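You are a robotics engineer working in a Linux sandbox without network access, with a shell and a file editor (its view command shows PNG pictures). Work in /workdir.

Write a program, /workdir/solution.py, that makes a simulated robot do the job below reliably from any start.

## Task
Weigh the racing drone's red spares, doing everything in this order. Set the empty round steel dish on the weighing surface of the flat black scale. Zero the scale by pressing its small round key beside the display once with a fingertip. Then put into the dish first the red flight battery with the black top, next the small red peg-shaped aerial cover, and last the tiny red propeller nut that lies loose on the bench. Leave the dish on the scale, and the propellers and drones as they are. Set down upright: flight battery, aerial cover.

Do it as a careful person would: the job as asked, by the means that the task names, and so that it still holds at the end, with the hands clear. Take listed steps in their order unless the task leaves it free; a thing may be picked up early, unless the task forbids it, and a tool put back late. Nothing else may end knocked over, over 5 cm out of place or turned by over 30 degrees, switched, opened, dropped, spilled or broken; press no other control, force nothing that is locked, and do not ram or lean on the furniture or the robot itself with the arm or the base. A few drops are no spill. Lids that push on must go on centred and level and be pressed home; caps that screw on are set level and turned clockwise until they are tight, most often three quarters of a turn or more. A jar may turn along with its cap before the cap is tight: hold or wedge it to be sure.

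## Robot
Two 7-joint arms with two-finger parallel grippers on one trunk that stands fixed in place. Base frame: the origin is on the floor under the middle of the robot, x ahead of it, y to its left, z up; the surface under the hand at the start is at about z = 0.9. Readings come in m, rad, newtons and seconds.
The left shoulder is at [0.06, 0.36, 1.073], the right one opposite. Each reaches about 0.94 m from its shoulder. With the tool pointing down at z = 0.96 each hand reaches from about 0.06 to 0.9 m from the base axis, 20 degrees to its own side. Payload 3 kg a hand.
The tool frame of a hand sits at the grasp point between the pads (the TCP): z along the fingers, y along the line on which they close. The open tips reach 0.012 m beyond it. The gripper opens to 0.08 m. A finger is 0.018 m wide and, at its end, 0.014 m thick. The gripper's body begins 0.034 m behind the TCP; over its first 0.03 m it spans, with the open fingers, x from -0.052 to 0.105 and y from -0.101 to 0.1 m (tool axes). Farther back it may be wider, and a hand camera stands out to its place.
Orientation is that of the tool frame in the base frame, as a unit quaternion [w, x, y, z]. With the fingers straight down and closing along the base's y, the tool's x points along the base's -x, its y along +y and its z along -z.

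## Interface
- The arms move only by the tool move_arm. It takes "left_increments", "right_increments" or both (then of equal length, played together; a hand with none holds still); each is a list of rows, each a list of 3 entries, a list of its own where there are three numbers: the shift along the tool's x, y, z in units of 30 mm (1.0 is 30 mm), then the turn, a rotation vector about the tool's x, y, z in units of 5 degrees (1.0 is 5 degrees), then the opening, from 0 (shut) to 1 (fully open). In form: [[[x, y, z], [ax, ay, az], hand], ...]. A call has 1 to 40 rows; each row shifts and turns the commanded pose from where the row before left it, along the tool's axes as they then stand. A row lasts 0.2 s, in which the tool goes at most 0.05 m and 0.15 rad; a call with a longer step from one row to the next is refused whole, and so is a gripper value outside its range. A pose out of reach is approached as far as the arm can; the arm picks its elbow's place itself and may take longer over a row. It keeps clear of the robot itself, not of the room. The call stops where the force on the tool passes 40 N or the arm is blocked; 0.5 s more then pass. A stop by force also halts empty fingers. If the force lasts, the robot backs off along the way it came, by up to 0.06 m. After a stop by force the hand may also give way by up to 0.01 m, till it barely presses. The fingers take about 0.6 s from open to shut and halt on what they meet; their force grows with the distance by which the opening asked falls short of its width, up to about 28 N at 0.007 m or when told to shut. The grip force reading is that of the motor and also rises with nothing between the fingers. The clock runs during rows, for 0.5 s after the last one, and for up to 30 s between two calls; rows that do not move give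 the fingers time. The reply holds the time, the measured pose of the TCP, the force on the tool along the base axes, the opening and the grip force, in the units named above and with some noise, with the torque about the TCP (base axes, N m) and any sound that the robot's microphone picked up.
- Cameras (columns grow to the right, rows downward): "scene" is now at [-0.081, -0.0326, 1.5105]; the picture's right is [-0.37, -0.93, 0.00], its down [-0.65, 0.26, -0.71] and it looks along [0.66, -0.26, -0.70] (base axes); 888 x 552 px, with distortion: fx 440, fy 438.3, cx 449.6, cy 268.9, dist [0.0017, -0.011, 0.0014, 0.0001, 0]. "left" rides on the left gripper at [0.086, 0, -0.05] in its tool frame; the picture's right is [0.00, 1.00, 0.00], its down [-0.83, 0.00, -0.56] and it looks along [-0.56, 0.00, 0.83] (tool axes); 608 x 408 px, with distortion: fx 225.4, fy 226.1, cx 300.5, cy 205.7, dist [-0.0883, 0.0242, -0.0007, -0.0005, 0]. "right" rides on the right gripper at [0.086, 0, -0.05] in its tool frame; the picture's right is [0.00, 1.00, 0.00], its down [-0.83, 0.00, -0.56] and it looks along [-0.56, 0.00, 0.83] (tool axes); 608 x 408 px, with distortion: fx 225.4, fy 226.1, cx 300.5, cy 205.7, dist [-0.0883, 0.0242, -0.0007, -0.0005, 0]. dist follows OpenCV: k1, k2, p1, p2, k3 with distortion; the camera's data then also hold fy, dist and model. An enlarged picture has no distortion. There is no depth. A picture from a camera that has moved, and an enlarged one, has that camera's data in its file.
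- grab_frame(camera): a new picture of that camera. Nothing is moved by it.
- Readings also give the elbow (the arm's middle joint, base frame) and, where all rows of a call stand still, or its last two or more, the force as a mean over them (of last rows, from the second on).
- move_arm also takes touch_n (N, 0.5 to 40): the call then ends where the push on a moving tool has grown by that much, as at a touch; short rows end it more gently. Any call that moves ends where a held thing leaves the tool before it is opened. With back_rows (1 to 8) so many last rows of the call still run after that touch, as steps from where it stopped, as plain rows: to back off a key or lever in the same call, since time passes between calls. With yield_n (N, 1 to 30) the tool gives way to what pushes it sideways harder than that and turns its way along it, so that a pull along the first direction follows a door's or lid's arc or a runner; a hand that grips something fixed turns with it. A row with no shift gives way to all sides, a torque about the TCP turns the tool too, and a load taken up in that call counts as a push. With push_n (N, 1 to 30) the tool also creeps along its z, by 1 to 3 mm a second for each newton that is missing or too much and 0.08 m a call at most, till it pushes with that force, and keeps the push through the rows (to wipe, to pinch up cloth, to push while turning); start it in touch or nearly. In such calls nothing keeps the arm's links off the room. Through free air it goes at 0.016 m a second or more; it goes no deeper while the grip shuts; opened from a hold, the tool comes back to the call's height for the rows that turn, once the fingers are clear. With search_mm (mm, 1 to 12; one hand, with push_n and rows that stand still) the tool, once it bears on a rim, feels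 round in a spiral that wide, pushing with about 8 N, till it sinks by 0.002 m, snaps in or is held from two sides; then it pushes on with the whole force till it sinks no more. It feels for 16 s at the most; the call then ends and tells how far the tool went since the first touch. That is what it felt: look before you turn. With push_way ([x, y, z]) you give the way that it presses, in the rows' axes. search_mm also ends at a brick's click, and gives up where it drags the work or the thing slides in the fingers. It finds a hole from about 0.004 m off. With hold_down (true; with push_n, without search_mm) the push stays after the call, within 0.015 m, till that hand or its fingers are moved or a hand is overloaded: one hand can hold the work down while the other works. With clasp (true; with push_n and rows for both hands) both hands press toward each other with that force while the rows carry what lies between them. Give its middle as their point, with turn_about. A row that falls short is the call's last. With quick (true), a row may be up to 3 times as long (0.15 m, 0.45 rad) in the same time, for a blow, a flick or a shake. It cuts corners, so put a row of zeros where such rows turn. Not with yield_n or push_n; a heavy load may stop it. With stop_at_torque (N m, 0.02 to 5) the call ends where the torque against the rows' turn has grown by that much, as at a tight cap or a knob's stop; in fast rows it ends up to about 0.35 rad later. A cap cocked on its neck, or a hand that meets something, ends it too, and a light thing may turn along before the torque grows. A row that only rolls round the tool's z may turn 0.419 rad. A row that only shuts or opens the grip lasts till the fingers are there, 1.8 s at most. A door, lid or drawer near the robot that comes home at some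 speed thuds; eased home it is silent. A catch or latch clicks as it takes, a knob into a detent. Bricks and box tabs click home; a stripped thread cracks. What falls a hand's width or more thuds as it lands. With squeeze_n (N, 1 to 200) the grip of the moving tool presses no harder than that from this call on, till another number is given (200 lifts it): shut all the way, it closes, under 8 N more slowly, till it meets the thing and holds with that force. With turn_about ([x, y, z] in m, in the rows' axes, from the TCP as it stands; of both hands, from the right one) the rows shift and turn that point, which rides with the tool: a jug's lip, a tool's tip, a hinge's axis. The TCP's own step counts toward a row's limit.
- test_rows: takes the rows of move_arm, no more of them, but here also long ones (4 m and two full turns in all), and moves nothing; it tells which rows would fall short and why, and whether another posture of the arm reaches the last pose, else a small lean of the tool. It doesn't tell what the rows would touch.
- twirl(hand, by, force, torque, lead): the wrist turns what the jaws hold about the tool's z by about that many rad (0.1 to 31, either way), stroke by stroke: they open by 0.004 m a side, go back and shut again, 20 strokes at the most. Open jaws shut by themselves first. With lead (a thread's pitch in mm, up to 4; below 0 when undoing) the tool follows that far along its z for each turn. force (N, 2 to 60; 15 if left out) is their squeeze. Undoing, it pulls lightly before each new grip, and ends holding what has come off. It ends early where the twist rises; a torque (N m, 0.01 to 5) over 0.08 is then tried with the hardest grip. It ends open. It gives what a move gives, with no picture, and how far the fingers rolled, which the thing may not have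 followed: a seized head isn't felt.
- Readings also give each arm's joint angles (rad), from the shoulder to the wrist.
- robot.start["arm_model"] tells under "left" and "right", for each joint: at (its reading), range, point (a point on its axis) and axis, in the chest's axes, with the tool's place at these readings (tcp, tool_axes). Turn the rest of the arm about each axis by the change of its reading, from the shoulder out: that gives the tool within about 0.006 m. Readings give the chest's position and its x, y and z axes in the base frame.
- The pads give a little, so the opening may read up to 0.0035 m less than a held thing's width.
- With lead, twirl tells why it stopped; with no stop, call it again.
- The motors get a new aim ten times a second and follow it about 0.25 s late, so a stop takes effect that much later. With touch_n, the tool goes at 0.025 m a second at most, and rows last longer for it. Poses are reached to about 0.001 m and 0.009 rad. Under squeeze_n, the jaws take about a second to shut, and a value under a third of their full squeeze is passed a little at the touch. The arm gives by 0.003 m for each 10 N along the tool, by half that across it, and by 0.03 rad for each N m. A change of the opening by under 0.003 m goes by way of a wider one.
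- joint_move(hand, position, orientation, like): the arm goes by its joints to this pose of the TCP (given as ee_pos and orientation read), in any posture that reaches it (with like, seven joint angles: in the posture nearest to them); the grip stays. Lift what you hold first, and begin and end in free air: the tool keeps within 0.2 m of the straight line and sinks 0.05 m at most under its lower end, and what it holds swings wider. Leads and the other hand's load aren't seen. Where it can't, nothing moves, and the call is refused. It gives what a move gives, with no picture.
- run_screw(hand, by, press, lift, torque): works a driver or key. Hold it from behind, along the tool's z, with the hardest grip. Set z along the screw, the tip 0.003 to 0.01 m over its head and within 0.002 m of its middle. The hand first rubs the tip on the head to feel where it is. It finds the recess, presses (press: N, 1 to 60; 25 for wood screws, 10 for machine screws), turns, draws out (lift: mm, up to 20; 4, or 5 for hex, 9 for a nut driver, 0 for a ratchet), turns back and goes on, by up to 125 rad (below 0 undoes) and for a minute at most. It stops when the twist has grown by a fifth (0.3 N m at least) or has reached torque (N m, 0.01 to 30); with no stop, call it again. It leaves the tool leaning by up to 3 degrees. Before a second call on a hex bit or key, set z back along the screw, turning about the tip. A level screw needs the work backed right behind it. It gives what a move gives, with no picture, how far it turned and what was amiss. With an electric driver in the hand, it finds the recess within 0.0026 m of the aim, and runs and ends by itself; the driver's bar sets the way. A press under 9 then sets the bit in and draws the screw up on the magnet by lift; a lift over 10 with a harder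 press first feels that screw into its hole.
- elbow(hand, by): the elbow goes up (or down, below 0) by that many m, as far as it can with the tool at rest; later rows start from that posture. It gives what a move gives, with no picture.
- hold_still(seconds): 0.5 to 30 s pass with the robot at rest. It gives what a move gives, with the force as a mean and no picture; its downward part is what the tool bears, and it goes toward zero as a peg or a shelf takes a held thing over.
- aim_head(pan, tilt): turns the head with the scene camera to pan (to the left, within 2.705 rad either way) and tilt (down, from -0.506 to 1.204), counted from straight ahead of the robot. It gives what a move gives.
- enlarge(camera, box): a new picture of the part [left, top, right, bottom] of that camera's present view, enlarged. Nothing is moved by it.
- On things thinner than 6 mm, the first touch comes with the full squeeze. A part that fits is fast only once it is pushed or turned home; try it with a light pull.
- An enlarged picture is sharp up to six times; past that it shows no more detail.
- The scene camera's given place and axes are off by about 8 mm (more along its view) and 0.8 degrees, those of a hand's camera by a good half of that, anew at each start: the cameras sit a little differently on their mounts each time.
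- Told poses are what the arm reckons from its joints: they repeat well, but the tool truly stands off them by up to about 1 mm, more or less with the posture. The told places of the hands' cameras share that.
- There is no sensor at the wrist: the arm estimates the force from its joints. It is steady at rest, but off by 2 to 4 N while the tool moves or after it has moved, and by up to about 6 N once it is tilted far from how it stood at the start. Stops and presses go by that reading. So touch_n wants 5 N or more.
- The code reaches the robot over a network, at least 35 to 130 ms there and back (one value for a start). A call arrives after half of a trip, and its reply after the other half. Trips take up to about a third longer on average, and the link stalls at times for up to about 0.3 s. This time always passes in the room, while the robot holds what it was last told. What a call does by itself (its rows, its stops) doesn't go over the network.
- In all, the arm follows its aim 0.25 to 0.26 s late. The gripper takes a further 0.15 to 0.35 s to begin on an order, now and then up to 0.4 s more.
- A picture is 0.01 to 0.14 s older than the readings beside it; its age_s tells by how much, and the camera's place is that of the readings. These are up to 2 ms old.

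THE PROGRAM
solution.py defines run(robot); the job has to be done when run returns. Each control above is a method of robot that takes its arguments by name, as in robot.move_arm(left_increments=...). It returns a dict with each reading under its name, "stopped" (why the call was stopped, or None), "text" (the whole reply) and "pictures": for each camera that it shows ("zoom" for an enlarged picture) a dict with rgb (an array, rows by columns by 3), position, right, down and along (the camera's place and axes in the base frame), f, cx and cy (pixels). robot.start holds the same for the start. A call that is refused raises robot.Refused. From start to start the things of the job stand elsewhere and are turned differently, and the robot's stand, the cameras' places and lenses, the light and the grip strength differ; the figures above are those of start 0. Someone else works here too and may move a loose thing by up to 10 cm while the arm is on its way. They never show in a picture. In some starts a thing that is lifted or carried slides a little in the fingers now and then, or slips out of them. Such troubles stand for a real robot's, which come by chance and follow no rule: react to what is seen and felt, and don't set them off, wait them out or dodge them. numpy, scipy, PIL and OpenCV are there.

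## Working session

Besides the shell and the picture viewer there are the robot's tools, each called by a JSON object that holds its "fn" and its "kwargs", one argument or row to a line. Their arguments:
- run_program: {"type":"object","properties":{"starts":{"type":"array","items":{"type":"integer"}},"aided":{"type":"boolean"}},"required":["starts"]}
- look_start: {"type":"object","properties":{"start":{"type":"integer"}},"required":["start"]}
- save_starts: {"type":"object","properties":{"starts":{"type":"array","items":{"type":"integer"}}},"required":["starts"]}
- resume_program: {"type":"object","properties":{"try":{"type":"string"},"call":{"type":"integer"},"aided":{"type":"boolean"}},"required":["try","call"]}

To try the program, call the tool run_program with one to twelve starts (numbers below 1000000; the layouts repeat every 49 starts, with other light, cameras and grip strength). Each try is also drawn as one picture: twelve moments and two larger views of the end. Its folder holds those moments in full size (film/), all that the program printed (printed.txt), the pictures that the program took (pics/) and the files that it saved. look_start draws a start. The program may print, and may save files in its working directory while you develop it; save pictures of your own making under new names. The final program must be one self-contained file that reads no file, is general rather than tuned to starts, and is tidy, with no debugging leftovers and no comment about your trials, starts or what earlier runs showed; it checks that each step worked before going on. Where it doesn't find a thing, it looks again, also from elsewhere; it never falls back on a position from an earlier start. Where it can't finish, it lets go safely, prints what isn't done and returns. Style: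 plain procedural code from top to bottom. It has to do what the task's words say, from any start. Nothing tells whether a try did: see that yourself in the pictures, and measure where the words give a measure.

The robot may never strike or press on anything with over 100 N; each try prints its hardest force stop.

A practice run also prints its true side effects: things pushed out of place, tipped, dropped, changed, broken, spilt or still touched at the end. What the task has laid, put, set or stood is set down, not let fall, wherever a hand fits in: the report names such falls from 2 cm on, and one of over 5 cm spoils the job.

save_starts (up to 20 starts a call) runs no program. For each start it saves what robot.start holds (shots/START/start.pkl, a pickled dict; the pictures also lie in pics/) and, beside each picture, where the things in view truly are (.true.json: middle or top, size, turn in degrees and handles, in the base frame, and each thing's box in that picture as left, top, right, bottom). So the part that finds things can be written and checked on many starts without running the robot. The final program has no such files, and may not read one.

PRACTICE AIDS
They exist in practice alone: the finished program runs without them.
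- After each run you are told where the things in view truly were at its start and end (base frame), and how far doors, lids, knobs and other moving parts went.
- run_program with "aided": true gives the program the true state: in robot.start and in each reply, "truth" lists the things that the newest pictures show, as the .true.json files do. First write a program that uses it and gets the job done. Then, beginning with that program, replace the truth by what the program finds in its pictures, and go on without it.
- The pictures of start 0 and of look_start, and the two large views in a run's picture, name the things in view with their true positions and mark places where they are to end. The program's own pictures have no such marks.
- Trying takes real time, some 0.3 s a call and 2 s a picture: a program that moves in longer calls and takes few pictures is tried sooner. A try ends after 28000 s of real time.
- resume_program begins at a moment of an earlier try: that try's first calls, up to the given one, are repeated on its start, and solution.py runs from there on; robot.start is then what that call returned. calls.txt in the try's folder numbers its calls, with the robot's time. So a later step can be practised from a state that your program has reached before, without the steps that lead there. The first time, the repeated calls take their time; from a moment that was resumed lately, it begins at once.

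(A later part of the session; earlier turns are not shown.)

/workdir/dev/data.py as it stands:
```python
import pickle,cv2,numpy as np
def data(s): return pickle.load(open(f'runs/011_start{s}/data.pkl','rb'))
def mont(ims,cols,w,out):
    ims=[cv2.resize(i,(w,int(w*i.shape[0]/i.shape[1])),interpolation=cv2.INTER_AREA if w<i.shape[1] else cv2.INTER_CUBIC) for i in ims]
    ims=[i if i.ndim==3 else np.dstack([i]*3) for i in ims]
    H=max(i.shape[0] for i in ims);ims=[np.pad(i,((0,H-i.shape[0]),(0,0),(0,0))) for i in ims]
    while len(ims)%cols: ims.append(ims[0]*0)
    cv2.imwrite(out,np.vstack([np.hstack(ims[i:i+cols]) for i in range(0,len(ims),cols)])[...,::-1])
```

```bash
cd /workdir; cat src/d_move.py
```

```text
# ---------------------------------------------------------------- moving

def command(control, **arguments):
    """Call a control that gives readings, and keep them; gives why it stopped early, if it did."""
    state['readings'] = getattr(state['robot'], control)(**arguments)
    return state['readings']['stopped']


def reading(hand, what):
    return np.array(state['readings'][f'{hand}_{what}'])


def stance_of(hand):
    axes = Rotation.from_quat(np.roll(reading(hand, 'orientation'), -1)).as_matrix()
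    return reading(hand, 'ee_pos'), axes, arms[hand]['swivel']


def arrived(hand, stance):
    return norm(stance_of(hand)[0] - stance[0]) < 0.004


def gripping(hand, name):
    least, most = GRIPPED[name]
    return least < reading(hand, 'finger_gap') < most


def still_held(hand):
    """Note where the load is now, if there is one, and tell if the fingers still have it."""
    if arms[hand]['load']:
        name, (position, axes) = arms[hand]['load']
        tool, tool_turn, _ = stance_of(hand)
        things[name] = (tool + tool_turn @ position, tool_turn @ axes)
        if not gripping(hand, name):
            print(f'The {name} slipped from the fingers.')
            arms[hand]['load'] = None
    return arms[hand]['load'] is not None


def send_rows(hand, rows, **options):
    """Play rows of (shift in m, turn in rad), both in the tool's axes."""
    rows = [[(shift / 0.03).tolist(), (np.degrees(twist) / 5).tolist(), arms[hand]['gap'] / 0.08]
            for shift, twist in rows]
    for first in range(0, len(rows), 40):
        stopped = command('move_arm', **{f'{hand}_increments': rows[first:first + 40]}, **options)
        if stopped:
            return stopped
    return None


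def follow(hand, poses, step=0.025, **options):
    """Move the tool through poses in straight lines, by at most step a row."""
    rows, (position, axes, _) = [], stance_of(hand)
    for target, target_axes in poses:
        twist = Rotation.from_matrix(axes.T @ target_axes).as_rotvec()
        count = int(max(norm(target - position) / step, norm(twist) / 0.12)) + 1
        for _ in range(count):
            rows.append(((target - position) @ axes / count, twist / count))
            axes = axes @ Rotation.from_rotvec(twist / count).as_matrix()
        position = target
    return send_rows(hand, rows, **options)


def set_gap(hand, gap, **options):
    arms[hand]['gap'] = gap
    send_rows(hand, [(np.zeros(3), np.zeros(3))] * 2, **options)


def swing(hand, postures):
    """Go through postures joint by joint, which keeps the elbow where it was planned."""
    for joints in postures:
        position, axes, arms[hand]['swivel'] = stance_at(hand, joints)
        like = joints - arms[hand]['drift']
        try:
            stopped = command('joint_move', hand=hand, position=position.tolist(), like=like.tolist(),
                              orientation=np.roll(Rotation.from_matrix(axes).as_quat(), 1).tolist())
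            arms[hand]['drift'] = np.clip(reading(hand, 'joint angles') - like, -0.2, 0.2)
        except state['robot'].Refused:
            stopped = follow(hand, [(position, axes)], 0.015)
        if stopped:
            return stopped
    return None


def shift_to(hand, stance, step=0.02, **options):
    """A short move to a stance, with nothing in the way."""
    joints, reached = posture(hand, *stance)
    here = stance_of(hand)
    arms[hand]['swivel'] = stance[2]
    if reached and stretched(joints) and (norm(stance[0] - here[0]) > 0.06 or abs(stance[2]) > 20):
        start, known = posture(hand, *here)
        start = start if known else reading(hand, 'joint angles')
        return swing(hand, np.linspace(start, joints, int(norm(stance[0] - here[0]) / (2.5 * step)) + 2)[1:])
    return follow(hand, [stance[:2]], step, **options)


def between(corners, step):
    """Postures along the lines that join these ones, no joint turning by more than step at a time."""
    return np.vstack([corners[0]] + [np.linspace(start, end, int(abs(end - start).max() / step) + 2)[1:]
                                     for start, end in zip(corners, corners[1:])])


def load_room(hand, joints):
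    """The room around the load in each posture, as a share of what is wanted."""
    name, held = arms[hand]['load']
    points = placed(*frames(hand, joints)[-1], placed(*held, hull(name)))
    return room(points - UP * (HOVER[name] - 0.014), name).min(-1) / 0.014


def level_ways(hand, start, end):
    """Ways (cost, postures) straight from one stance to another on which a load is not tilted more than it must be.

    The tool turns about the vertical, evenly or else late.
    """
    change, along = end[1] @ start[1].T, np.linspace(0, 1, 40)
    yaw, ways = Rotation.from_matrix(change).as_euler('ZXY', degrees=True)[0], []
    tilt = Rotation.from_matrix(spin(-yaw) @ change).as_rotvec()
    for whole, lateness in itertools.product((yaw, yaw - 360 * np.sign(yaw)), (1, 2, 4)):
        share = along ** lateness
        axes = spin(whole * share) @ Rotation.from_rotvec(share[:, None] * tilt).as_matrix() @ start[1]
        joints, reached = posture(hand, np.linspace(start[0], end[0], 40), axes, start[2] + share * (end[2] - start[2]))
        steps = abs(np.diff(joints, axis=0)).max(1)
        if reached[1:-1].all() and steps.max() < 0.5 and len(ways) < 2:
            knots = np.flatnonzero(np.diff(np.r_[0, steps.clip(0.02).cumsum()] // 0.1))
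            ways.append((0.01 * lateness, joints[np.unique(np.r_[0, knots, 39])]))
    return ways


def joint_ways(hand, start, end):
    """Ways (cost, postures) by the joints from one stance to another; a stretched arm may draw back on the way."""
    first, last = posture(hand, *start)[0], posture(hand, *end)[0]
    ways = [(0, [first, last])]
    for (position, axes, swivel), joints in ((start, first), (end, last)):
        back, reached = posture(hand, position - 0.1 * unit((position - shoulder(hand)) * [1, 1, 0]), axes, swivel)
        if reached and stretched(joints):
            ways.append((0.02, [first, back, last]))
    return ways


def route(hand, goal):
    """The postures of the lowest clear way from above where the tool is to above a stance.

    The arm's links need no more room than they have at either end.
    """
    ends, gap = (stance_of(hand), goal), float(reading(hand, 'finger_gap'))
    name = arms[hand]['load'] and arms[hand]['load'][0]
    lowest, wanted, options = min(end[0][2] for end in ends), COMFORT.copy(), []
    for end in ends:
        wanted[:4] = clearances(hand, posture(hand, *end)[0], gap, name, BENCH)[:4].clip(0.006, wanted[:4])
    for level in np.arange(lowest, 1.36, 0.012):
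        above = [raised(hand, end, max(level - end[0][2], 0)) for end in ends]
        ways = level_ways(hand, *above) if name else []
        for cost, corners in ways + [(cost + 0.25 * bool(ways), corners) for cost, corners in joint_ways(hand, *above)]:
            path = between(corners, 0.05)
            share = ease(hand, path, gap, name, BENCH, wanted).min()
            if name:
                share = min(share, load_room(hand, path).min())
            options.append((share - 1.5 * level - cost, corners))
        merit, corners = max(options, key=lambda option: option[0])
        if merit > 0.99 - 1.5 * level:
            break
    return skim(hand, between(corners, 0.15), lowest, wanted) if name else between(corners, 0.3)


def skim(hand, knots, lowest, wanted):
    """Let a way down till the load just clears what is under it, so that it has little way to fall."""
    gap, name = float(reading(hand, 'finger_gap')), arms[hand]['load'][0]
    drops, floors = np.arange(0, 0.3, 0.003), np.full(len(knots), lowest)
    for k in range(len(knots) - 1):
        for joints in np.linspace(knots[k], knots[k + 1], 6):
            stance = stance_at(hand, joints)
            column, reached = posture(hand, *raised(hand, stance, -drops))
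            share = ease(hand, column, gap, name, BENCH, wanted)
            clear = (reached >= reached[0]) & (share >= min(share[0], 0.8)) & (load_room(hand, column) > 1)
            floors[k:k + 2] = floors[k:k + 2].clip(stance[0][2] - (drops * clear.cumprod()).max())
    stances = [stance_at(hand, joints) for joints in knots]
    return np.array([posture(hand, *raised(hand, stance, min(floor - stance[0][2], 0)))[0]
                     for stance, floor in zip(stances, floors)])


def pass_along(hand, path, goal):
    """Go through postures and on to a stance: by the joints as long as the elbow's place matters, then in rows."""
    stances = [stance_at(hand, joints) for joints in path]
    tight = [stretched(joints) or abs(stance[2]) > 10 for joints, stance in zip(path, stances)]
    count = len(np.trim_zeros(tight, 'b'))
    if count and (shift_to(hand, stances[0]) or swing(hand, path[1:count])):
        return
    if count == len(path):
        shift_to(hand, goal)
    else:
        arms[hand]['swivel'] = 0.0
        follow(hand, [stance[:2] for stance in stances[count:] + [goal]], 0.018 if arms[hand]['load'] else 0.035)


def travel(hand, goal):
    """Take a hand, and what it holds, over everything in its way to a stance. Tells if both got there."""
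    loaded = arms[hand]['load'] is not None
    for _ in range(3):
        pass_along(hand, route(hand, goal), goal)
        if loaded and not still_held(hand):
            return False
        if arrived(hand, goal):
            return True
    return False


def park(hand):
    if not arms[hand]['parked']:
        travel(hand, (np.array([0.42, 0.45 * SIDE[hand], 1.33]), tool_axes(-50 * SIDE[hand]), 0.0))
        arms[hand]['parked'] = True


def engage(hand):
    """One hand works at a time; the other one waits high at its side."""
    park('left' if hand == 'right' else 'right')
    arms[hand]['parked'] = False


# ---------------------------------------------------------------- looking

def snap(camera, box=None):
    if camera in SIDE:
        command('hold_still', seconds=0.5)
    if box:
        picture = state['robot'].enlarge(camera=camera, box=box)['pictures']['zoom']
    else:
        picture = state['robot'].grab_frame(camera=camera)['pictures'][camera]
    view = make_view(camera, picture)
    if camera in SIDE:
        mask_fingers(view, *stance_of(camera)[:2], reading(camera, 'finger_gap'))
    if gains:
        classify(view)
    return view


def snap_head(point):
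    """An enlarged picture from the head around a point."""
    size = np.array(state['head']['seen'].shape[::-1])
    corner = np.clip(project(state['head'], point) - size / 4.4, 0, size - size / 2.2 - 1)
    return snap('scene', np.r_[corner, corner + size / 2.2].astype(int).tolist())


# Where each hand stops to look on its flight over the bench.
LOOKOUTS = {
    'left': [(x, y, 1.24) for x, y in ((0.33, 0.3), (0.37, 0.2), (0.47, 0.25), (0.5, 0.13),
                                       (0.6, 0.17), (0.66, 0.08), (0.75, 0.1))],
    'right': [(x, y, 1.19) for x, y in ((0.32, -0.32), (0.34, -0.24), (0.42, -0.28), (0.47, -0.2), (0.57, -0.24),
                                        (0.6, -0.13), (0.68, -0.14), (0.72, -0.05), (0.78, -0.1))],
}
# The least score of a fit on the bench, and on the scale, against which dark things stand out less.
FOUND = {'scale': (0.5, 0.5), 'dish': (0.53, 0.45), 'battery': (0.5, 0.38), 'cover': (0.6, 0.55), 'nut': (0.45, 0.45)}


def survey():
    """Fly both hands over the bench, calibrate the cameras, map the clutter and find the things."""
    command('aim_head', pan=-0.1, tilt=0.75)
    for hand in SIDE:
        position, axes, _ = stance_of(hand)
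        follow(hand, [(position * [1, 1, 0] + UP * 1.28, axes),
                      (np.array([0.42, 0.45 * SIDE[hand], 1.33]), tool_axes(0))], 0.04)
        arms[hand]['gap'] = 0.004
    state['head'] = snap('scene')
    overviews, views = [state['head'], snap_head(np.array([0.55, -0.08, BENCH]))], []
    for hand, lookouts in LOOKOUTS.items():
        for k, lookout in enumerate(lookouts):
            axes = tool_axes((30 - 216 * k / (len(lookouts) - 1)) * SIDE[hand], 15 if k % 2 else 30)
            for aside in (-0.02, 0.02):
                follow(hand, [(lookout + aside * axes[:, 1], axes)], 0.04)
                views.append(snap(hand))
        follow(hand, [(np.array([0.42, 0.45 * SIDE[hand], 1.33]), tool_axes(-50 * SIDE[hand]))], 0.04)
    calibrate(overviews + views)
    for camera in mounts:
        gains[camera] = white_balance([view for view in overviews + views if view['camera'] == camera])
    for view in overviews + views:
        classify(view)
    map_heights(views)
    for name in HEIGHT:
        if not accept(name, locate(name, overviews + views[::2], np.array([0.62, 0.0, BENCH]), 0.45)):
            if not accept(name, locate(name, views[1::2], np.array([0.62, 0.0, BENCH]), 0.55), 0.8):
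                raise RuntimeError(f'the {name} is nowhere to be seen')
    map_clutter()


def accept(name, fit, strictness=1.0):
    """Take a fit as the thing's pose if it is good enough."""
    good = fit[0] > 0 and fit[0] > strictness * FOUND[name][int(ground(name, fit[1])[2] > BENCH)]
    if good:
        things[name] = fit[1:]
    return good


def look_over(point, yaw, height=0.19):
    """A view down on a point from a free hand, with the tool turned as near to that yaw as it can be."""
    yaws, leans, backs, rises = lattice(range(-180, 180, 20), (15, 35), (0, 0.06, 0.12), (0, 0.05, 0.1, 0.16)).T
    axes, options = tool_axes(yaws, leans), []
    for hand in SIDE:
        eye = point - backs[:, None] * unit((point - shoulder(hand)) * [1, 1, 0]) + UP * (height + rises[:, None])
        position = eye - apply(axes, HAND_CAMERA) - 0.05 * spin(yaws)[..., 0]
        joints, reached = posture(hand, position, axes, 0 * yaws)
        merit = (3 * ease(hand, joints, 0.04) + 0.5 * np.cos(np.radians(yaws - yaw)) - 4 * backs - 4 * rises
                 + 20 * (room(position) - 0.06).clip(max=0) - 0.5 * arms[hand]['parked']
                 - 0.5 * stretched(joints) - 3 * strain(joints) - 9 * ~reached)
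        options.append((merit.max(), hand, (position[merit.argmax()], axes[merit.argmax()], 0.0)))
    _, hand, stance = max(options, key=lambda option: option[0])
    engage(hand)
    travel(hand, stance)
    return snap(hand)


def search(name):
    """Find a thing that may have moved: first around where it was, then all over the bench."""
    last = ground(name, middle(name))
    around = [np.array([x, y, BENCH]) for x in (0.4, 0.6, 0.8) for y in (-0.25, -0.05, 0.15)]
    for point in [last] + sorted(around, key=lambda spot: norm(spot - last)):
        views = [look_over(point, yaw if point[1] < 0.15 else -yaw) for yaw in (170, 90, 10)] + [snap_head(point)]
        if accept(name, locate(name, [mask_load(name, view) for view in views], point, 0.18)):
            return
    raise RuntimeError(f'the {name} is nowhere to be seen')
```

```bash
cd /workdir; cat src/e_job.py src/z_dev.py; cat build.sh dev/sum.sh
```

```text
# ---------------------------------------------------------------- picking and placing

def all_grasps(name):
    """Both hands' grasps as (merit, hand, stance), the best first; those like one that failed count for less."""
    grasps = []
    for hand in SIDE:
        for merit, stance in plan_grasps(hand, name):
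            failures = sum(norm(stance[0] - position) < 0.01 and np.trace(stance[1].T @ axes) > 2.85
                           for position, axes, _ in state['failed'])
            grasps.append((max(merit - 0.25 * failures, min(merit, -0.3)) - 0.1 * (hand == 'left'), hand, stance))
    if not grasps:
        raise RuntimeError(f'the {name} is out of reach')
    return sorted(grasps, key=lambda grasp: -grasp[0])


def pick(hand, name, stance, confirmed):
    """Come down on a thing, looking at it on the way, grip it and lift it. Tells if that worked.

    Unless its place has just been confirmed, the hand turns back where it does not see the thing.
    """
    engage(hand)
    arms[hand]['gap'] = OPENING[name]
    over = {'dish': 0.05, 'battery': 0.045, 'cover': 0.032, 'nut': 0.02}[name]
    if not travel(hand, raised(hand, stance, over + 0.05)):
        return False
    for height in (over, 0):
        fit = refine(name, [snap(hand)], *things[name], 0.003)
        shift = fit[1] - things[name][0]
        if norm(shift) < 0.008 and accept(name, fit, 0.75):
            stance = (stance[0] + shift, *stance[1:])
        elif not confirmed:
            return False
        shift_to(hand, raised(hand, stance, height), 0.005, touch_n=9)
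    if arrived(hand, stance):
        if name == 'nut':
            feel_down(hand)
        set_gap(hand, 0.0, squeeze_n=14 if name in ('cover', 'nut') else 200)
    if arms[hand]['gap'] or not gripping(hand, name):
        set_gap(hand, OPENING[name])
        shift_to(hand, raised(hand, stance, over))
        return False
    position, axes = held_as(name, stance_of(hand))
    if name != 'dish':
        position[1] -= (position - axes[:, 2] * (position @ axes[:, 2]))[1]     # the fingers centre it
    arms[hand]['load'] = (name, (position, axes))
    draw_out(hand, name)
    shift_to(hand, raised(hand, stance_of(hand), HOVER[name] + 0.005), 0.008)
    return still_held(hand)


def feel_down(hand):
    """Lower the fingertips onto what the flat nut lies on, and slide them around it.

    The scale's edge would tip under the touch. Where the nut has rolled under that edge, the scale is eased aside.
    """
    position, axes, _ = stance_of(hand)
    if abs(things['nut'][0][2] - BENCH - HEIGHT['scale']) > 0.005:
        follow(hand, [(position - UP * 0.006, axes)], 0.001, touch_n=5)
        position = stance_of(hand)[0] + UP * 0.0003
    way = (middle('nut') - position) * [1, 1, 0]
    way *= norm(way) > 0.003
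    follow(hand, [(position, axes), (position + way, axes)], 0.002)
    if distance_to('scale', middle('nut')) < 0.02:
        for name in things.keys() - {'nut'}:
            if middle(name)[2] > middle('nut')[2]:
                things[name] = (things[name][0] + 0.7 * way, things[name][1])


def draw_out(hand, name):
    """Slide the load out from under whatever overhangs it, such as a propeller's blade."""
    position, axes, swivel = stance_of(hand)
    far, yaws = lattice(np.arange(0, 0.04, 0.005), range(0, 360, 20)).T
    shifts = far[:, None] * spin(yaws)[..., 0]
    points = point_of(name, hull(name)) + UP * 0.015
    if room(points + UP * 0.02, name).min() < 0.008:
        joints, reached = posture(hand, position + shifts, axes, np.full(len(shifts), swivel))
        merit = (ramp(room(points + shifts[:, None], name).min(1), 0, 0.014)
                 + ease(hand, joints, OPENING[name], name) - 8 * far - 9 * ~reached)
        shift = shifts[merit.argmax()]
        for share in (0, 1):
            shift_to(hand, (position + share * shift + UP * 0.002, axes, swivel), 0.005)


def lower(hand):
    """Lower the load till it touches. Tells if that was low enough for it to be borne."""
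    name = arms[hand]['load'][0]
    snap(hand), snap_head(middle(name))  #DEBUG
    for _ in range(4):
        position, axes, _ = stance_of(hand)
        drop = point_of(name, hull(name))[:, 2].min() - ground(name, middle(name))[2]
        touched = follow(hand, [(position - UP * (max(drop, 0) + 0.008), axes)], 0.002, touch_n=6)
        if not still_held(hand):
            break
        if touched and position[2] - stance_of(hand)[0][2] > drop - HOVER[name]:
            return True
    return False


def let_go(hand):
    """Open the fingers, at first only a little, and rise clear of the load."""
    name = arms[hand]['load'][0]
    set_gap(hand, float(reading(hand, 'finger_gap')) + 0.006)
    set_gap(hand, OPENING[name] - 0.004)
    arms[hand]['load'] = None
    axes = things[name][1]
    things[name] = (ground(name, middle(name)), spin(np.degrees(np.arctan2(axes[1, 0], axes[0, 0]))))
    shift_to(hand, raised(hand, stance_of(hand), 0.08), 0.01)


def put(hand, goals):
    """Set the load down on the best of the goals, or else on the bench. Tells if it was held to the end."""
    name, held = arms[hand]['load']
    for places in (goals, on_bench):
        stance = plan_place(hand, name, held, stance_of(hand), places(name))[1]
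        borne = stance and travel(hand, raised(hand, stance, HOVER[name] + 0.005)) and lower(hand)
        if not still_held(hand):
            return False
        if borne:
            break
    let_go(hand)
    return True


def touch(hand, stance, force):
    """Bring the shut fingertips down to a stance and on till they feel that force. Tells if the hand got there."""
    engage(hand)
    arms[hand]['gap'] = 0.0
    if not travel(hand, raised(hand, stance, 0.06)):
        return False
    shift_to(hand, raised(hand, stance, 0.012))
    follow(hand, [(stance[0] - UP * 0.006, stance[1])], 0.002, touch_n=force)
    return True


def nudge(name):
    """Draw a thing that lies against something toward open space, with the fingertips on its top."""
    ways = spin(np.arange(0, 360, 15))[..., 0]
    top = 2 * middle(name) - ground(name, middle(name))
    stroke = 0.025 * unit(room(top + (RADIUS[name] + 0.008) * ways, name) @ ways)
    merit, hand, stance = plan_touch(name, top - 0.2 * stroke, stroke)
    if merit > 0.3 and touch(hand, stance, 5):
        position, axes, _ = stance_of(hand)
        follow(hand, [(position + stroke + UP * height, axes) for height in (0, 0.004)], 0.002)
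        shift_to(hand, raised(hand, stance_of(hand), 0.06))
        search(name)


def transfer(name, goals, confirmed):
    """One attempt at moving a thing to a goal, or to a better place for a new grasp; then look at it."""
    grasps = all_grasps(name)
    goals = goals if upright(name) else on_bench
    merit, hand, stance = plan_transfer(name, grasps, goals(name))
    awkward = merit < min(grasps[0][0] - 0.15, -1 if name in state['regrasped'] else 0.3)
    if awkward and goals is not on_bench:
        goals = on_bench
        merit, hand, stance = plan_transfer(name, grasps, goals(name))
    if hand is None or clearances(hand, posture(hand, *stance)[0], OPENING[name], name, BENCH)[:7].min() < -0.008:
        raise RuntimeError(f'there is no room to grasp the {name}')
    done = pick(hand, name, stance, confirmed) and put(hand, goals)
    if not done:
        state['failed'].append(stance)
    elif awkward:
        state['regrasped'].add(name)
    if not (done and accept(name, locate(name, [snap(hand)], things[name][0], 0.025)) and upright(name)):
        search(name)
    return done


def in_place(name):
    """Whether a thing, as last seen, is where the job wants it."""
    if name == 'dish':
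        return norm(things[name][0] - point_of('scale', PAN)) < 0.014
    inside = norm(things[name][0] - point_of('dish', UP * DISH_FLOOR[1])) < DISH_FLOOR[0] - RADIUS[name] / 2
    return inside and upright(name)


def bring(name, goals):
    """Move a thing to one of the goals. If it falls there, it is taken up again and set down."""
    confirmed, fallen_in = False, 0
    for _ in range(16):
        before = middle(name)
        done = transfer(name, goals, confirmed)
        there = (done and upright(name)) if goals is on_bench else in_place(name)
        fallen_in = fallen_in + 1 if there else 0
        if there and (done or fallen_in > 3):
            return
        confirmed = norm(middle(name) - before) < 0.005
        if not done and not upright(name) and (confirmed or all_grasps(name)[0][0] < -0.5):
            nudge(name)
    raise RuntimeError(f'the {name} does not get to its place')


def cut_off(name):
    """Whether the dish and the battery, once on the scale, would be in the arm's way, or add to a tight reach."""
    now, actual = all_grasps(name)[0][0], dict(things)
    for other, goals in (('dish', on_scale), ('battery', in_dish)):
        spots, axes, costs = goals(other)
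        things[other] = (spots[costs.argmin()], axes[0])
    later = all_grasps(name)[0][0]
    things.update(actual)
    state['cut'] = now, later  #DEBUG
    return later < max(now - 0.15, -0.6)


# ---------------------------------------------------------------- the scale

def read_display():
    """Look at the display: how long its writing is, or None if it is not where it should be."""
    view = look_over(point_of('scale', DISPLAY), 150)
    step = 0.0005
    across, along = np.arange(-0.018, 0.018, step), np.arange(-0.036, 0.036, step)
    row, column, _ = pixels(view, point_of('scale', DISPLAY + lattice(across, along, [0])))
    colour = view['colour'][row, column].reshape(len(across), -1, 3)
    r, g, b = cv2.split(cv2.GaussianBlur(colour, (0, 0), 2))
    green = ndimage.binary_opening((g > r + 1) & (g > b + 3), iterations=2).astype(np.uint8)
    state['green'] = green.mean()  #DEBUG
    if green.mean() < 0.3:
        return None
    face = ndimage.binary_erosion(cv2.fillConvexPoly(green, cv2.convexHull(cv2.findNonZero(green)), 1), iterations=6)
    ink = face & (colour[..., 1] < 0.75 * ndimage.grey_closing(colour[..., 1], 11))
    written = np.flatnonzero(ndimage.binary_opening(ink).sum(0) > 2)
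    return np.ptp(written) * step if len(written) else None


def press_key():
    """Press the zero key. Tells if it clicked."""
    _, hand, stance = plan_touch('scale', point_of('scale', KEY))
    clicked = touch(hand, stance, 7) and 'click' in state['readings']['text']
    shift_to(hand, raised(hand, stance_of(hand), 0.06))
    return clicked


def zero_scale():
    """Press the key with the dish in its place; a press that took is never repeated."""
    for _ in range(4):
        before = read_display()
        if before is None:
            search('scale')
        if not in_place('dish'):
            bring('dish', on_scale)
            continue
        clicked = press_key()
        after = read_display()
        if after and after < ZERO_WRITING:
            return
        if clicked:
            print('The key clicked, but zero could not be read on the display.')
            return
    raise RuntimeError('the zero key does not respond')


# ---------------------------------------------------------------- the job

def check_result():
    """Look into the dish from three sides, and say what is not in its place."""
    views = [look_over(things['dish'][0], yaw, 0.22) for yaw in (170, 90, 10)]
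    for name in ('battery', 'cover', 'nut'):
        if not (accept(name, locate(name, views, things[name][0], 0.03), 0.7) and in_place(name)):
            print(f'Not done: the {name} is not seen in its place.')


def run(robot):
    state.update(robot=robot, readings=robot.start, regrasped=set(), failed=[],
                 outlines={name: outline(name, 0.35 * SIGHTS, 500) for name in HEIGHT})
    mounts.update({camera: np.zeros(6) for camera in ('scene', 'left', 'right')})
    arms.update({hand: {'gap': 0.08, 'swivel': 0.0, 'drift': 0.0, 'load': None, 'parked': True} for hand in SIDE})
    to_do = ['dish onto the scale', 'zeroing', 'battery into the dish', 'cover into the dish', 'nut into the dish']
    try:
        survey()
        if cut_off('cover'):
            bring('cover', on_bench)
        bring('dish', on_scale)
        to_do.pop(0)
        zero_scale()
        to_do.pop(0)
        for name in ('battery', 'cover', 'nut'):
            bring(name, in_dish)
            to_do.pop(0)
        check_result()
    except (RuntimeError, robot.Refused) as trouble:
        print(f'Stopped because {trouble}. Not done: {", ".join(to_do) or "the last check"}.')
    for hand in SIDE:
        if still_held(hand):
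            put(hand, on_bench)
        park(hand)




# ---- development shim
import pickle, time, traceback
np.set_printoptions(precision=3, suppress=True, linewidth=220)
_LOG = open('log.txt', 'w')
_T = {}; _V = []; _S = []
_N = {'scale': 'kitchen scale', 'dish': 'steel parts dish', 'battery': 'flight battery', 'cover': 'aerial cover', 'nut': 'propeller nut'}
def _log(*a):
    print('%5.0f' % state['readings']['time'], *a, file=_LOG, flush=True)
def _desc(h, st):
    if st is None: return 'None'
    y, b, l = Rotation.from_matrix(st[1] @ np.diag([-1., 1, -1])).as_euler('ZXY', degrees=True)
    return '%s %s y%.0f l%.0f b%.0f s%.0f' % (h[0], np.round(st[0], 4).tolist(), y, l, b, st[2])
def _true(n):
    t = _T.get(_N[n])
    return '' if not t else 'TRUE %s yaw %s tilt %s foot %s' % (t['centre'], t.get('yaw'), t.get('tilt'), t['foot_top_z'][0])
class _Robot:
    def __init__(s, r): s.r = r; s.start = r.start; s.Refused = r.Refused; s.n = 0
    def __getattr__(s, k):
        def f(**a):
            s.n += 1
            try: r = getattr(s.r, k)(**a)
            except s.Refused as e:
                _log('   REFUSED', k, e); raise
            for t in r.get('truth') or []:
                if t['name'] == 'propeller nut':
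                    c = t['centre']; near = any(arms[h]['load'] and arms[h]['load'][0] == 'nut' and norm(stance_of(h)[0] - c) < .03 for h in arms)
                    if not (near or c[2] < .925 or ('steel parts dish' in _T and norm(np.subtract(c, _T['steel parts dish']['centre'])) < .07)): continue
                o = _T.get(t['name']); held = [_N[arms[h]['load'][0]] for h in arms if arms[h]['load']]
                if o and t['name'] in _N.values() and t['name'] not in held and norm(np.subtract(o['centre'], t['centre'])) > .004: _log('SHIFT', t['name'], o['centre'], t['centre'], t.get('tilt'))
                _T[t['name']] = t
            if k in ('move_arm', 'joint_move') and gains:
                h = a.get('hand') or list(a)[0].split('_')[0]; state['readings'] = r; st = stance_of(h)
                q = reading(h, 'joint angles'); F = frames(h, q); u = unit(F[4][0] - F[0][0]); e = F[3][0] - F[0][0]; l = unit(np.cross(UP, u))
                _log('   #%d' % s.n, k[0], _desc(h, st), 'sw%.0f' % (-SIDE[h] * np.degrees(np.arctan2(e @ l, e @ np.cross(u, l)))), 'q4 %.2f' % q[3], 'gap', r[h + '_finger_gap'], 'F', r[h + '_wrist_force'], r['stopped'] or '', *[l for l in r['text'].split('\n') if 'heard' in l])
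            return r
        return f
def _wrap(name, before=None, after=None):
    g = globals()[name]
    def f(*a, **k):
        if before: _log(name, before(*a, **k))
        r = g(*a, **k)
        if after: _log(name, '->', after(r, *a, **k))
        return r
    globals()[name] = f
def _fit(r, n, fit, *a):
    if fit[1] is None: return n + ' nothing'
    return '%s %s %.2f %s z%s yaw %.0f %s' % (n, r, fit[0], fit[1] + fit[2][:, 2] * HEIGHT[n] / 2, np.round(fit[2][:, 2], 1), np.degrees(np.arctan2(fit[2][1, 0], fit[2][0, 0])), _true(n))
def _keep(v, *a):
    _V.append(({k: (cv2.imencode('.png', x)[1] if k in ('rgb', 'seen') else x) for k, x in v.items() if k not in ('classes', 'colour')}, dict(_T), dict(things), {h: (stance_of(h), dict(arms[h])) for h in SIDE}))
    held = [arms[h]['load'][0] for h in SIDE if arms[h]['load'] and h == v['camera']]
    if held: _log('HELD', held[0], middle(held[0]), _true(held[0]))
    return 'view %d %s' % (len(_V) - 1, v['camera'])
def _shares(h, n, st):
    if st is None: return ''
    return np.round(1000 * clearances(h, posture(h, *st)[0], OPENING[n] - .002, n, ground(n, st[0])[2])).astype(int)
_wrap('accept', after=_fit); _wrap('snap', after=_keep)
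_wrap('pick', lambda h, n, st, k: '%s %s %s' % (n, _desc(h, st), _shares(h, n, st)), lambda r, *a: r)
_wrap('put', lambda h, g: g.__name__, lambda r, *a: r); _wrap('search', lambda n: n); _wrap('nudge', lambda n: n); _wrap('lower', lambda h: _shares(h, arms[h]['load'][0], raised(h, stance_of(h), -.02)))
_wrap('plan_transfer', after=lambda r, n, g, *a: '%s %.2f of %.2f' % (n, r[0], g[0][0]))
_wrap('cut_off', after=lambda r, n: '%s %s' % (r, np.round(state['cut'], 2))); _wrap('read_display', after=lambda r: '%s %.2f' % (r, state['green'])); _wrap('press_key', after=lambda r: r)
_wrap('travel', after=lambda r, h, g: 'ok' if r else 'FAILED ' + _desc(h, g))
def _route(r, h, g):
    n = arms[h]['load'] and arms[h]['load'][0]; z = frames(h, r)[-1][0][:, 2]
    return '%s z %s %s %s' % (n, np.round(z if n else z.max(), 2), np.round(1000 * clearances(h, between(r, .03), float(reading(h, 'finger_gap')), n, BENCH).min(0)).astype(int), '%.0f' % (14 * load_room(h, between(r, .03)).min()) if n else '')
_wrap('route', after=_route)
_run = run
def run(robot):
    t = time.time()
    try: _run(_Robot(robot))
    except Exception: traceback.print_exc(); _log(traceback.format_exc())
    if 'dish' in things:
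        c = project(state['head'], middle('dish') + UP * .02); state['robot'].enlarge(camera='scene', box=[int(c[0] - 89), int(c[1] - 55), int(c[0] + 89), int(c[1] + 55)])
    for n in _N: _log('END', n, _true(n))
    _log('real %.0f cpu %.0f' % (time.time() - t, time.process_time()))
    pickle.dump((_V, dict(mounts), dict(gains), {k: state.get(k) for k in ('heights', 'bare')}), open('views.pkl', 'wb'))
#!/bin/bash
# build.sh dev | final
cd /workdir
if [ "$1" = dev ]; then cat src/[a-z]_*.py > solution.py; else cat src/[a-y]_*.py | grep -v '#DEBUG' > solution.py; fi
python -c "import ast;ast.parse(open('solution.py').read())"; wc -l solution.py
#!/bin/bash
for d in "$@"; do echo "== $d"; grep -E "${P:-False|FAILED|search|nudge|INJECT|pick [a-z]|on_bench|lower|REFUSED|cut_off|SHIFT|left the tool|blocked|limit|Trace|real|thud}" $d/log.txt | sed -E 's/ +/ /g; s/TRUE/T/; s/z\[0\. 0\. 1\.\]//; s/\(the readings.*//; s/; the commanded.*//' | cut -c1-170; done
```

```bash
cd /workdir; for s in 7 44 13; do P='accept|INJECT|pick [a-z]|put [a-z]|read_display|SHIFT|END' dev/sum.sh runs/035_start$s | grep -v -E 'cover|nut' | cut -c1-160; done; ls runs/035_start7 runs/035_start7/film
```

```text
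== runs/035_start7
 98 accept -> scale True 0.87 [0.351 0.059 0.909]  yaw 1 
 98 accept -> dish True 0.74 [ 0.371 -0.22 0.921]  yaw 0 T [0.37, -0.22, 0.921] yaw -90.0 tilt 0 foot 0.9
 98 accept -> battery True 0.75 [ 0.537 -0.241 0.937]  yaw 124 T [0.533, -0.243, 0.939] yaw 124.0 tilt 0 foot 0.9
 98 pick dish r [0.3507, -0.1545, 0.93] y17 l-0 b-17 s0 [114 175 210 140 132 108 34 10]
 134 accept -> dish True 0.71 [ 0.37 -0.219 0.921]  yaw 0 T [0.37, -0.22, 0.921] yaw -90.0 tilt 0 foot 0.9
 138 accept -> dish True 0.67 [ 0.37 -0.219 0.921]  yaw 0 T [0.37, -0.22, 0.921] yaw -90.0 tilt 0 foot 0.9
 144 put on_scale
 149 INJECT dish [0.283 0.105 0.975]
 166 accept -> dish True 0.58 [0.339 0.057 0.939]  yaw 0 T [0.339, 0.058, 0.939] yaw -57.0 tilt 0 foot 0.918
 172 read_display -> 0.049 0.54
 186 read_display -> 0.029500000000000002 0.53
 186 pick battery r [0.537, -0.2411, 0.969] y34 l-0 b0 s0 [117 192 182 136 116 77 27 33]
 193 accept -> battery True 0.60 [ 0.536 -0.241 0.937]  yaw 124 T [0.533, -0.243, 0.939] yaw 124.0 tilt 0 foot 0.9
 197 accept -> battery True 0.69 [ 0.536 -0.241 0.937]  yaw 124 T [0.533, -0.243, 0.939] yaw 124.0 tilt 0 foot 0.9
 203 put in_dish
 209 INJECT battery [ 0.379 -0.011 1.046]
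 228 accept -> battery True 0.82 [ 0.341 -0.107 0.919] z[-0.2 1. 0. ] yaw 101 T [0.343, -0.108, 0.919] yaw -169.0 tilt 90 foot 0.9
 228 pick battery r [0.3383, -0.0953, 0.919] y-79 l32 b0 s0 [114 177 212 132 82 73 33 6]
 238 accept -> battery True 0.82 [ 0.342 -0.107 0.919] z[-0.2 1. 0. ] yaw 100 T [0.343, -0.108, 0.919] yaw -169.0 tilt 90 foot 0.9
 242 accept -> battery True 0.87 [ 0.342 -0.107 0.919] z[-0.2 1. 0. ] yaw 100 T [0.343, -0.108, 0.919] yaw -169.0 tilt 90 foot 0.9
 248 put on_bench
 262 accept -> battery True 0.84 [ 0.391 -0.165 0.919] z[-0.1 -1. 0. ] yaw -94 T [0.393, -0.166, 0.919] yaw 179.0 tilt 90 foot 0.9
 287 accept -> battery True 0.80 [ 0.391 -0.163 0.919] z[0.1 1. 0. ] yaw 86 T [0.393, -0.166, 0.919] yaw 179.0 tilt 90 foot 0.9
 287 pick battery l [0.3917, -0.1515, 0.919] y-94 l-17 b0 s0 [ 75 152 150 101 94 66 20 6]
 302 accept -> battery True 0.72 [ 0.39 -0.163 0.919] z[0. 1. 0.] yaw 88 T [0.393, -0.166, 0.919] yaw 179.0 tilt 90 foot 0.9
 306 accept -> battery True 0.73 [ 0.39 -0.163 0.919] z[0.1 1. 0. ] yaw 86 T [0.393, -0.166, 0.919] yaw 179.0 tilt 90 foot 0.9
 312 put on_bench
 330 accept -> battery True 0.66 [ 0.386 -0.164 0.937]  yaw 66 T [0.388, -0.167, 0.939] yaw -18.0 tilt 175 foot 0.898
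 330 pick battery r [0.3861, -0.1636, 0.969] y156 l0 b0 s0 [112 174 204 154 142 119 44 57]
 344 accept -> battery False 0.32 [ 0.384 -0.163 0.937]  yaw 76 T [0.388, -0.167, 0.939] yaw -18.0 tilt 175 foot 0.898
 358 accept -> battery True 0.62 [ 0.388 -0.163 0.937]  yaw 165 T [0.388, -0.167, 0.939] yaw -18.0 tilt 175 foot 0.898
 358 pick battery r [0.3879, -0.1635, 0.969] y75 l0 b0 s0 [112 174 204 154 143 104 49 57]
 364 accept -> battery True 0.60 [ 0.387 -0.163 0.937]  yaw 169 T [0.388, -0.167, 0.939] yaw -18.0 tilt 175 foot 0.898
 368 accept -> battery True 0.57 [ 0.388 -0.163 0.937]  yaw 169 T [0.388, -0.167, 0.939] yaw -18.0 tilt 175 foot 0.898
 374 put in_dish
 390 accept -> battery False 0.30 [0.355 0.105 0.951] z[-1. 0. 0.] yaw -159 T [0.319, 0.075, 0.971] yaw 16.0 tilt 175 foot 0.93
 406 accept -> battery True 0.42 [0.319 0.078 0.969]  yaw 13 T [0.319, 0.075, 0.971] yaw 16.0 tilt 175 foot 0.93
 438 put in_dish
 526 put in_dish
 561 accept -> battery True 0.37 [0.316 0.08 0.969]  yaw 18 T [0.319, 0.075, 0.971] yaw 16.0 tilt 175 foot 0.93
 568 END scale T [0.35, 0.06, 0.909] yaw 90.0 tilt 0 foot 0.9
 568 END dish T [0.339, 0.058, 0.939] yaw -57.0 tilt 0 foot 0.918
 568 END battery T [0.319, 0.075, 0.971] yaw 16.0 tilt 175 foot 0.93
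== runs/035_start44
 98 accept -> scale True 0.87 [0.401 0.009 0.909]  yaw 1 T [0.4, 0.01, 0.909] yaw 90.0 tilt 0 foot 0.9
 98 accept -> dish True 0.67 [ 0.421 -0.27 0.921]  yaw 0 T [0.42, -0.27, 0.921] yaw -90.0 tilt 0 foot 0.9
 98 accept -> battery True 0.79 [ 0.564 -0.287 0.937]  yaw 87 T [0.567, -0.287, 0.939] yaw -92.0 tilt 0 foot 0.9
 98 pick dish r [0.3833, -0.2129, 0.93] y34 l0 b-17 s0 [146 232 262 134 122 98 34 10]
 133 accept -> dish True 0.63 [ 0.421 -0.269 0.921]  yaw 0 T [0.42, -0.27, 0.921] yaw -90.0 tilt 0 foot 0.9
 137 accept -> dish True 0.68 [ 0.42 -0.27 0.921]  yaw 0 T [0.42, -0.27, 0.921] yaw -90.0 tilt 0 foot 0.9
 140 SHIFT steel parts dish [0.42, -0.27, 0.921] [0.415, -0.271, 0.921] 1
 143 put on_scale
 149 INJECT dish [ 0.343 -0.06 0.975]
 169 accept -> dish True 0.58 [ 0.407 -0.122 0.921]  yaw 0 T [0.403, -0.12, 0.927] yaw -95.0 tilt 8 foot 0.891
 169 pick dish r [0.4299, -0.187, 0.93] y19 l0 b17 s0 [150 237 239 139 113 61 34 10]
 175 accept -> dish True 0.50 [ 0.402 -0.123 0.921]  yaw 0 T [0.403, -0.12, 0.927] yaw -95.0 tilt 8 foot 0.891
 179 accept -> dish True 0.52 [ 0.402 -0.123 0.921]  yaw 0 T [0.403, -0.12, 0.927] yaw -95.0 tilt 8 foot 0.891
 182 SHIFT steel parts dish [0.403, -0.12, 0.927] [0.404, -0.124, 0.926] 7
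 185 put on_scale
 201 accept -> dish True 0.61 [0.389 0.008 0.939]  yaw 0 T [0.388, 0.01, 0.939] yaw -79.0 tilt 0 foot 0.918
 207 read_display -> 0.0485 0.62
 222 read_display -> 0.0455 0.63
 222 pick battery r [0.564, -0.2871, 0.969] y87 l0 b0 s0 [152 240 200 146 115 66 8 2]
 228 accept -> battery True 0.82 [ 0.565 -0.287 0.937]  yaw 89 T [0.567, -0.287, 0.939] yaw -92.0 tilt 0 foot 0.9
 232 accept -> battery True 0.86 [ 0.564 -0.287 0.937]  yaw 91 T [0.567, -0.287, 0.939] yaw -92.0 tilt 0 foot 0.9
 253 accept -> battery True 0.76 [ 0.564 -0.287 0.937]  yaw 91 T [0.567, -0.287, 0.939] yaw -92.0 tilt 0 foot 0.9
 253 pick battery r [0.5644, -0.2868, 0.969] y-179 l-6 b0 s0 [152 240 196 147 118 69 10 3]
 264 accept -> battery True 0.74 [ 0.565 -0.288 0.937]  yaw 90 T [0.567, -0.287, 0.939] yaw -92.0 tilt 0 foot 0.9
 268 accept -> battery True 0.76 [ 0.565 -0.287 0.937]  yaw 88 T [0.567, -0.287, 0.939] yaw -92.0 tilt 0 foot 0.9
 276 put in_dish
 282 INJECT battery [ 0.445 -0.092 1.047]
 299 accept -> battery True 0.54 [ 0.444 -0.093 0.937]  yaw 113 T [0.446, -0.091, 0.939] yaw -65.0 tilt 0 foot 0.9
 299 pick battery r [0.4437, -0.0934, 0.969] y113 l0 b0 s0 [151 238 265 221 200 99 42 29]
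 308 accept -> battery False 0.37 [ 0.443 -0.097 0.937]  yaw 125 T [0.446, -0.091, 0.939] yaw -65.0 tilt 0 foot 0.9
 324 accept -> battery True 0.54 [ 0.444 -0.093 0.937]  yaw 115 T [0.446, -0.091, 0.939] yaw -65.0 tilt 0 foot 0.9
 324 pick battery r [0.444, -0.0931, 0.969] y-65 l10 b0 s0 [151 238 262 217 193 97 45 30]
 330 accept -> battery True 0.68 [ 0.446 -0.093 0.937]  yaw 117 T [0.446, -0.091, 0.939] yaw -65.0 tilt 0 foot 0.9
 334 accept -> battery True 0.74 [ 0.445 -0.093 0.937]  yaw 113 T [0.446, -0.091, 0.939] yaw -65.0 tilt 0 foot 0.9
 340 put in_dish
 356 accept -> battery True 0.61 [0.368 0.031 0.969]  yaw 141 T [0.368, 0.034, 0.971] yaw -38.0 tilt 0 foot 0.932
 390 put in_dish
 507 put in_dish
 541 accept -> battery True 0.41 [0.365 0.03 0.969]  yaw 147 T [0.368, 0.034, 0.971] yaw -38.0 tilt 0 foot 0.932
 548 END scale T [0.4, 0.01, 0.909] yaw 90.0 tilt 0 foot 0.9
 548 END dish T [0.388, 0.01, 0.939] yaw -79.0 tilt 0 foot 0.918
 548 END battery T [0.368, 0.034, 0.971] yaw -38.0 tilt 0 foot 0.932
== runs/035_start13
 105 accept -> scale True 0.86 [0.402 0.061 0.909]  yaw -2 T [0.4, 0.06, 0.909] yaw 90.0 tilt 0 foot 0.9
 105 accept -> dish True 0.73 [ 0.419 -0.22 0.921]  yaw 0 T [0.42, -0.22, 0.921] yaw -90.0 tilt 0 foot 0.9
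 105 accept -> battery True 0.78 [ 0.602 -0.237 0.937]  yaw 92 T [0.6, -0.237, 0.939] yaw 90.0 tilt 0 foot 0.9
 105 pick dish r [0.4462, -0.1564, 0.93] y157 l0 b17 s0 [144 229 225 163 149 97 34 10]
 141 accept -> dish True 0.72 [ 0.421 -0.22 0.921]  yaw 0 T [0.42, -0.22, 0.921] yaw -90.0 tilt 0 foot 0.9
 145 accept -> dish True 0.70 [ 0.421 -0.221 0.921]  yaw 0 T [0.42, -0.22, 0.921] yaw -90.0 tilt 0 foot 0.9
 151 put on_scale
 156 INJECT dish [0.346 0.071 0.977]
 173 accept -> dish True 0.63 [0.388 0.058 0.939]  yaw 0 T [0.387, 0.056, 0.939] yaw -16.0 tilt 0 foot 0.918
 179 read_display -> 0.05 0.59
 194 read_display -> 0.029500000000000002 0.60
 194 pick battery r [0.6024, -0.2366, 0.969] y2 l0 b0 s0 [143 230 179 140 122 85 21 34]
 203 accept -> battery True 0.71 [ 0.601 -0.236 0.937]  yaw 91 T [0.6, -0.237, 0.939] yaw 90.0 tilt 0 foot 0.9
 207 accept -> battery True 0.69 [ 0.601 -0.236 0.937]  yaw 90 T [0.6, -0.237, 0.939] yaw 90.0 tilt 0 foot 0.9
 212 put in_dish
 217 INJECT battery [ 0.486 -0.081 1.006]
 238 accept -> battery True 0.78 [ 0.488 -0.08 0.937]  yaw 112 T [0.486, -0.082, 0.939] yaw 110.0 tilt 0 foot 0.9
 238 pick battery r [0.4881, -0.0798, 0.969] y-158 l0 b0 s0 [144 230 232 207 193 105 40 38]
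 250 accept -> battery True 0.74 [ 0.489 -0.081 0.937]  yaw 110 T [0.486, -0.082, 0.939] yaw 110.0 tilt 0 foot 0.9
 254 accept -> battery True 0.75 [ 0.489 -0.081 0.937]  yaw 111 T [0.486, -0.082, 0.939] yaw 110.0 tilt 0 foot 0.9
 260 put in_dish
 276 accept -> battery False 0.32 [0.362 0.074 0.969]  yaw 127 T [0.358, 0.072, 0.971] yaw 130.0 tilt 0 foot 0.932
 291 accept -> battery True 0.43 [0.361 0.074 0.969]  yaw 132 T [0.358, 0.072, 0.971] yaw 130.0 tilt 0 foot 0.932
 324 put in_dish
 395 put in_dish
 437 put in_dish
 473 accept -> battery True 0.38 [0.339 0.029 0.969]  yaw 169 T [0.358, 0.072, 0.971] yaw 130.0 tilt 0 foot 0.932
 479 END scale T [0.4, 0.06, 0.909] yaw 90.0 tilt 0 foot 0.9
 479 END dish T [0.387, 0.056, 0.939] yaw -16.0 tilt 0 foot 0.918
 479 END battery T [0.358, 0.072, 0.971] yaw 130.0 tilt 0 foot 0.932
runs/035_start7:
calls.txt
film
film.png
log.txt
pics
printed.txt
solution.py
views.pkl

runs/035_start7/film:
00_0s.png
01_19s.png
02_42s.png
03_68s.png
04_90s.png
05_149s.png
06_192s.png
07_241s.png
08_303s.png
09_380s.png
10_468s.png
11_568s.png
```

```bash
cd /workdir; cat dev/off.py; cat dev/m15.py; grep -E 'snap|read_display|press_key|heard' runs/035_start44/log.txt | sed -n 38,60p | cut -c1-200; grep -E 'snap' runs/035_start7/log.txt | awk '$1>205 && $1<335' | tr '\n' ';'
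```

```text
import pickle,sys,time,glob
src=''.join(open(f).read() for f in sorted(glob.glob('src/[a-y]_*.py')))
open('tmp/sol.py','w').write(src);sys.path.insert(0,'tmp')
from sol import *
import sol
from data import mont
np.set_printoptions(precision=3,suppress=True,linewidth=220)
NAME={'scale':'kitchen scale','dish':'steel parts dish','battery':'flight battery','cover':'aerial cover','nut':'propeller nut'}
GAP={'survey':.08,'aerial':.04,'flight':.07,'kitchen':0,'propeller':.03,'steel':.03}
def load(s,run='012'):
    D=pickle.load(open(f'runs/{run}_start{s}/data.pkl','rb'));mounts.update(pickle.load(open(f'tmp/mount2_{s}.pkl','rb')))
    V=[make_view(c,p) for t,c,p,T in D]
    for c in mounts:gains[c]=white_balance([v for v,d in zip(V,D) if v['camera']==c and d[0][:4] in('head','surv')])
    for v,d in zip(V,D):
        classify(v)
        if v['camera']!='scene':
            R=v['axes']@np.array([[0,1,0],[-.829,0,-.559],[-.559,0,.829]]);mask_fingers(v,v['position']-R@[.086,0,-.05],R,.004 if run=='012' else GAP[d[0].split()[0]])
    if 'outlines' not in state:t=time.time();state['outlines']={n:outline(n,SIGHTS*.35,500) for n in HEIGHT};print('outlines',time.time()-t)
    return D,V
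def true(T,n):
    t=T[NAME[n]];R=spin(t['yaw']-(90 if n=='scale' else 0));p=np.r_[t['centre'][:2],t['foot_top_z'][0]]
    return p-(R@[0,.0033,0] if n=='battery' else 0),R
def err(T,n,f):
    if f[1] is None:return 'none'
    p,R=true(T,n);a=np.degrees(np.arctan2(*(R.T@f[2])[1::-1,0]));a=(a+90)%180-90 if n=='battery' else a if n=='scale' else 0
    return '%s %.2f/%.2f (%.1f %.1f) %s%s'%(n[:4],f[0],sorted([0]+[g[0] for g in state['fits']])[-2],*((f[1]-p)[:2]*1000),'%.1fd'%a if a else '',' LYING' if f[2][2,2]<.9 else '')
COL={RED:(255,0,0),DARK:(0,0,255),PALE:(255,255,255),GREEN:(0,255,0),GLOSSY:(0,0,255),STEEL:(0,255,255),EDGE:(255,0,255)}
def overlay(v,n,p,R,size=300):
    X=p+R@(UP*HEIGHT[n]/2);u=project(v,X);k=1.4*np.hypot(RADIUS[n],HEIGHT[n]/2)*v['lens'][0,0]/((X-v['eye'])@v['matrix'][2])/(size/2)
    M=np.array([[k,0,u[0]-size/2*k],[0,k,u[1]-size/2*k]]);im=cv2.warpAffine((255*(v['rgb']/255)**.7).astype(np.uint8),M,(size,size),flags=cv2.WARP_INVERSE_MAP|cv2.INTER_CUBIC)
    P,c=outline(n,((v['eye']-p)@R)[None],5000)
    for q,cc in zip(((project(v,p+P[0]@R.T)-u)/k+size/2).astype(int),c[0]):
        if cc in COL and q.min()>=0 and q.max()<size:im[q[1],q[0]]=COL[cc]
    return im
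def loadrun(run,cls=None):
    V,m,g,maps=pickle.load(open(run+'/views.pkl','rb'));mounts.update(m);gains.update(g);state.update(maps)
    for i,(v,T,th,ar) in enumerate(V):
        v['rgb']=cv2.imdecode(v['rgb'],-1);v['seen']=cv2.imdecode(v['seen'],-1);correct_mount(v)
        if cls is None or i in cls:classify(v)
    if 'outlines' not in state:state['outlines']={n:outline(n,SIGHTS*.35,500) for n in HEIGHT}
    return V
def bright(v):return (255*(v['rgb']/255)**.7).astype(np.uint8)
from off import *
r=sys.argv[1];n=sys.argv[2];ids=[int(a) for a in sys.argv[3:]]
V=loadrun('runs/'+r,ids);a=[];b=[]
for i in ids:
    v,T=V[i][:2];p,R=true(T,n);a.append(overlay(v,n,p,R,240))
    w=dict(v,rgb=v['classes'][...,[RED,PLAIN,DARK]].copy());b.append(overlay(w,n,p,R,240))
    P,c=outline(n,((v['eye']-p)@R)[None],3000);row,col,sh=pixels(v,p+P[0]@R.T)
    print(i,{int(k):'%d %.2f'%((sh&(c[0]==k)).sum(),v['classes'][row,col,k][sh&(c[0]==k)].mean()/255) for k in np.unique(c) if k>=0})
cv2.imwrite('tmp/map.png',np.vstack([np.hstack(a),np.hstack(b)])[...,::-1])
  164 snap -> view 37 right
  169 snap -> view 38 right
  169 snap -> view 39 scene
  175 snap -> view 40 right
  179 snap -> view 41 right
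  190 snap -> view 42 right
  190 snap -> view 43 scene
  201 snap -> view 44 right
  207 snap -> view 45 right
  207 read_display -> 0.0485 0.62
  215    #150 m r [0.4738, 0.0596, 0.9316] y45 l0 b0 s0 sw-10 q4 2.05 gap 0.0 F [-0.7, -0.3, 3.1] stopped in row 10 (right hand): the force on the tool changed by as much as was asked; the commanded p
  217 press_key -> True
  222 snap -> view 46 right
  222 read_display -> 0.0455 0.63
  228 snap -> view 47 right
  232 snap -> view 48 right
  242 snap -> view 49 right
  248 snap -> view 50 right
  253 snap -> view 51 right
  253 snap -> view 52 scene
  264 snap -> view 53 right
  268 snap -> view 54 right
  288 snap -> view 55 right
  218 snap -> view 43 right;  224 snap -> view 44 right;  228 snap -> view 45 right;  228 snap -> view 46 scene;  238 snap -> view 47 right;  242 snap -> view 48 right;  252 snap -> view 49 right;  252 snap -> view 50 scene;  262 snap -> view 51 right;  276 snap -> view 52 right;  282 snap -> view 53 right;  287 snap -> view 54 right;  287 snap -> view 55 scene;  302 snap -> view 56 left;  306 snap -> view 57 left;  321 snap -> view 58 left;  321 snap -> view 59 scene;  330 snap -> view 60 left;
```

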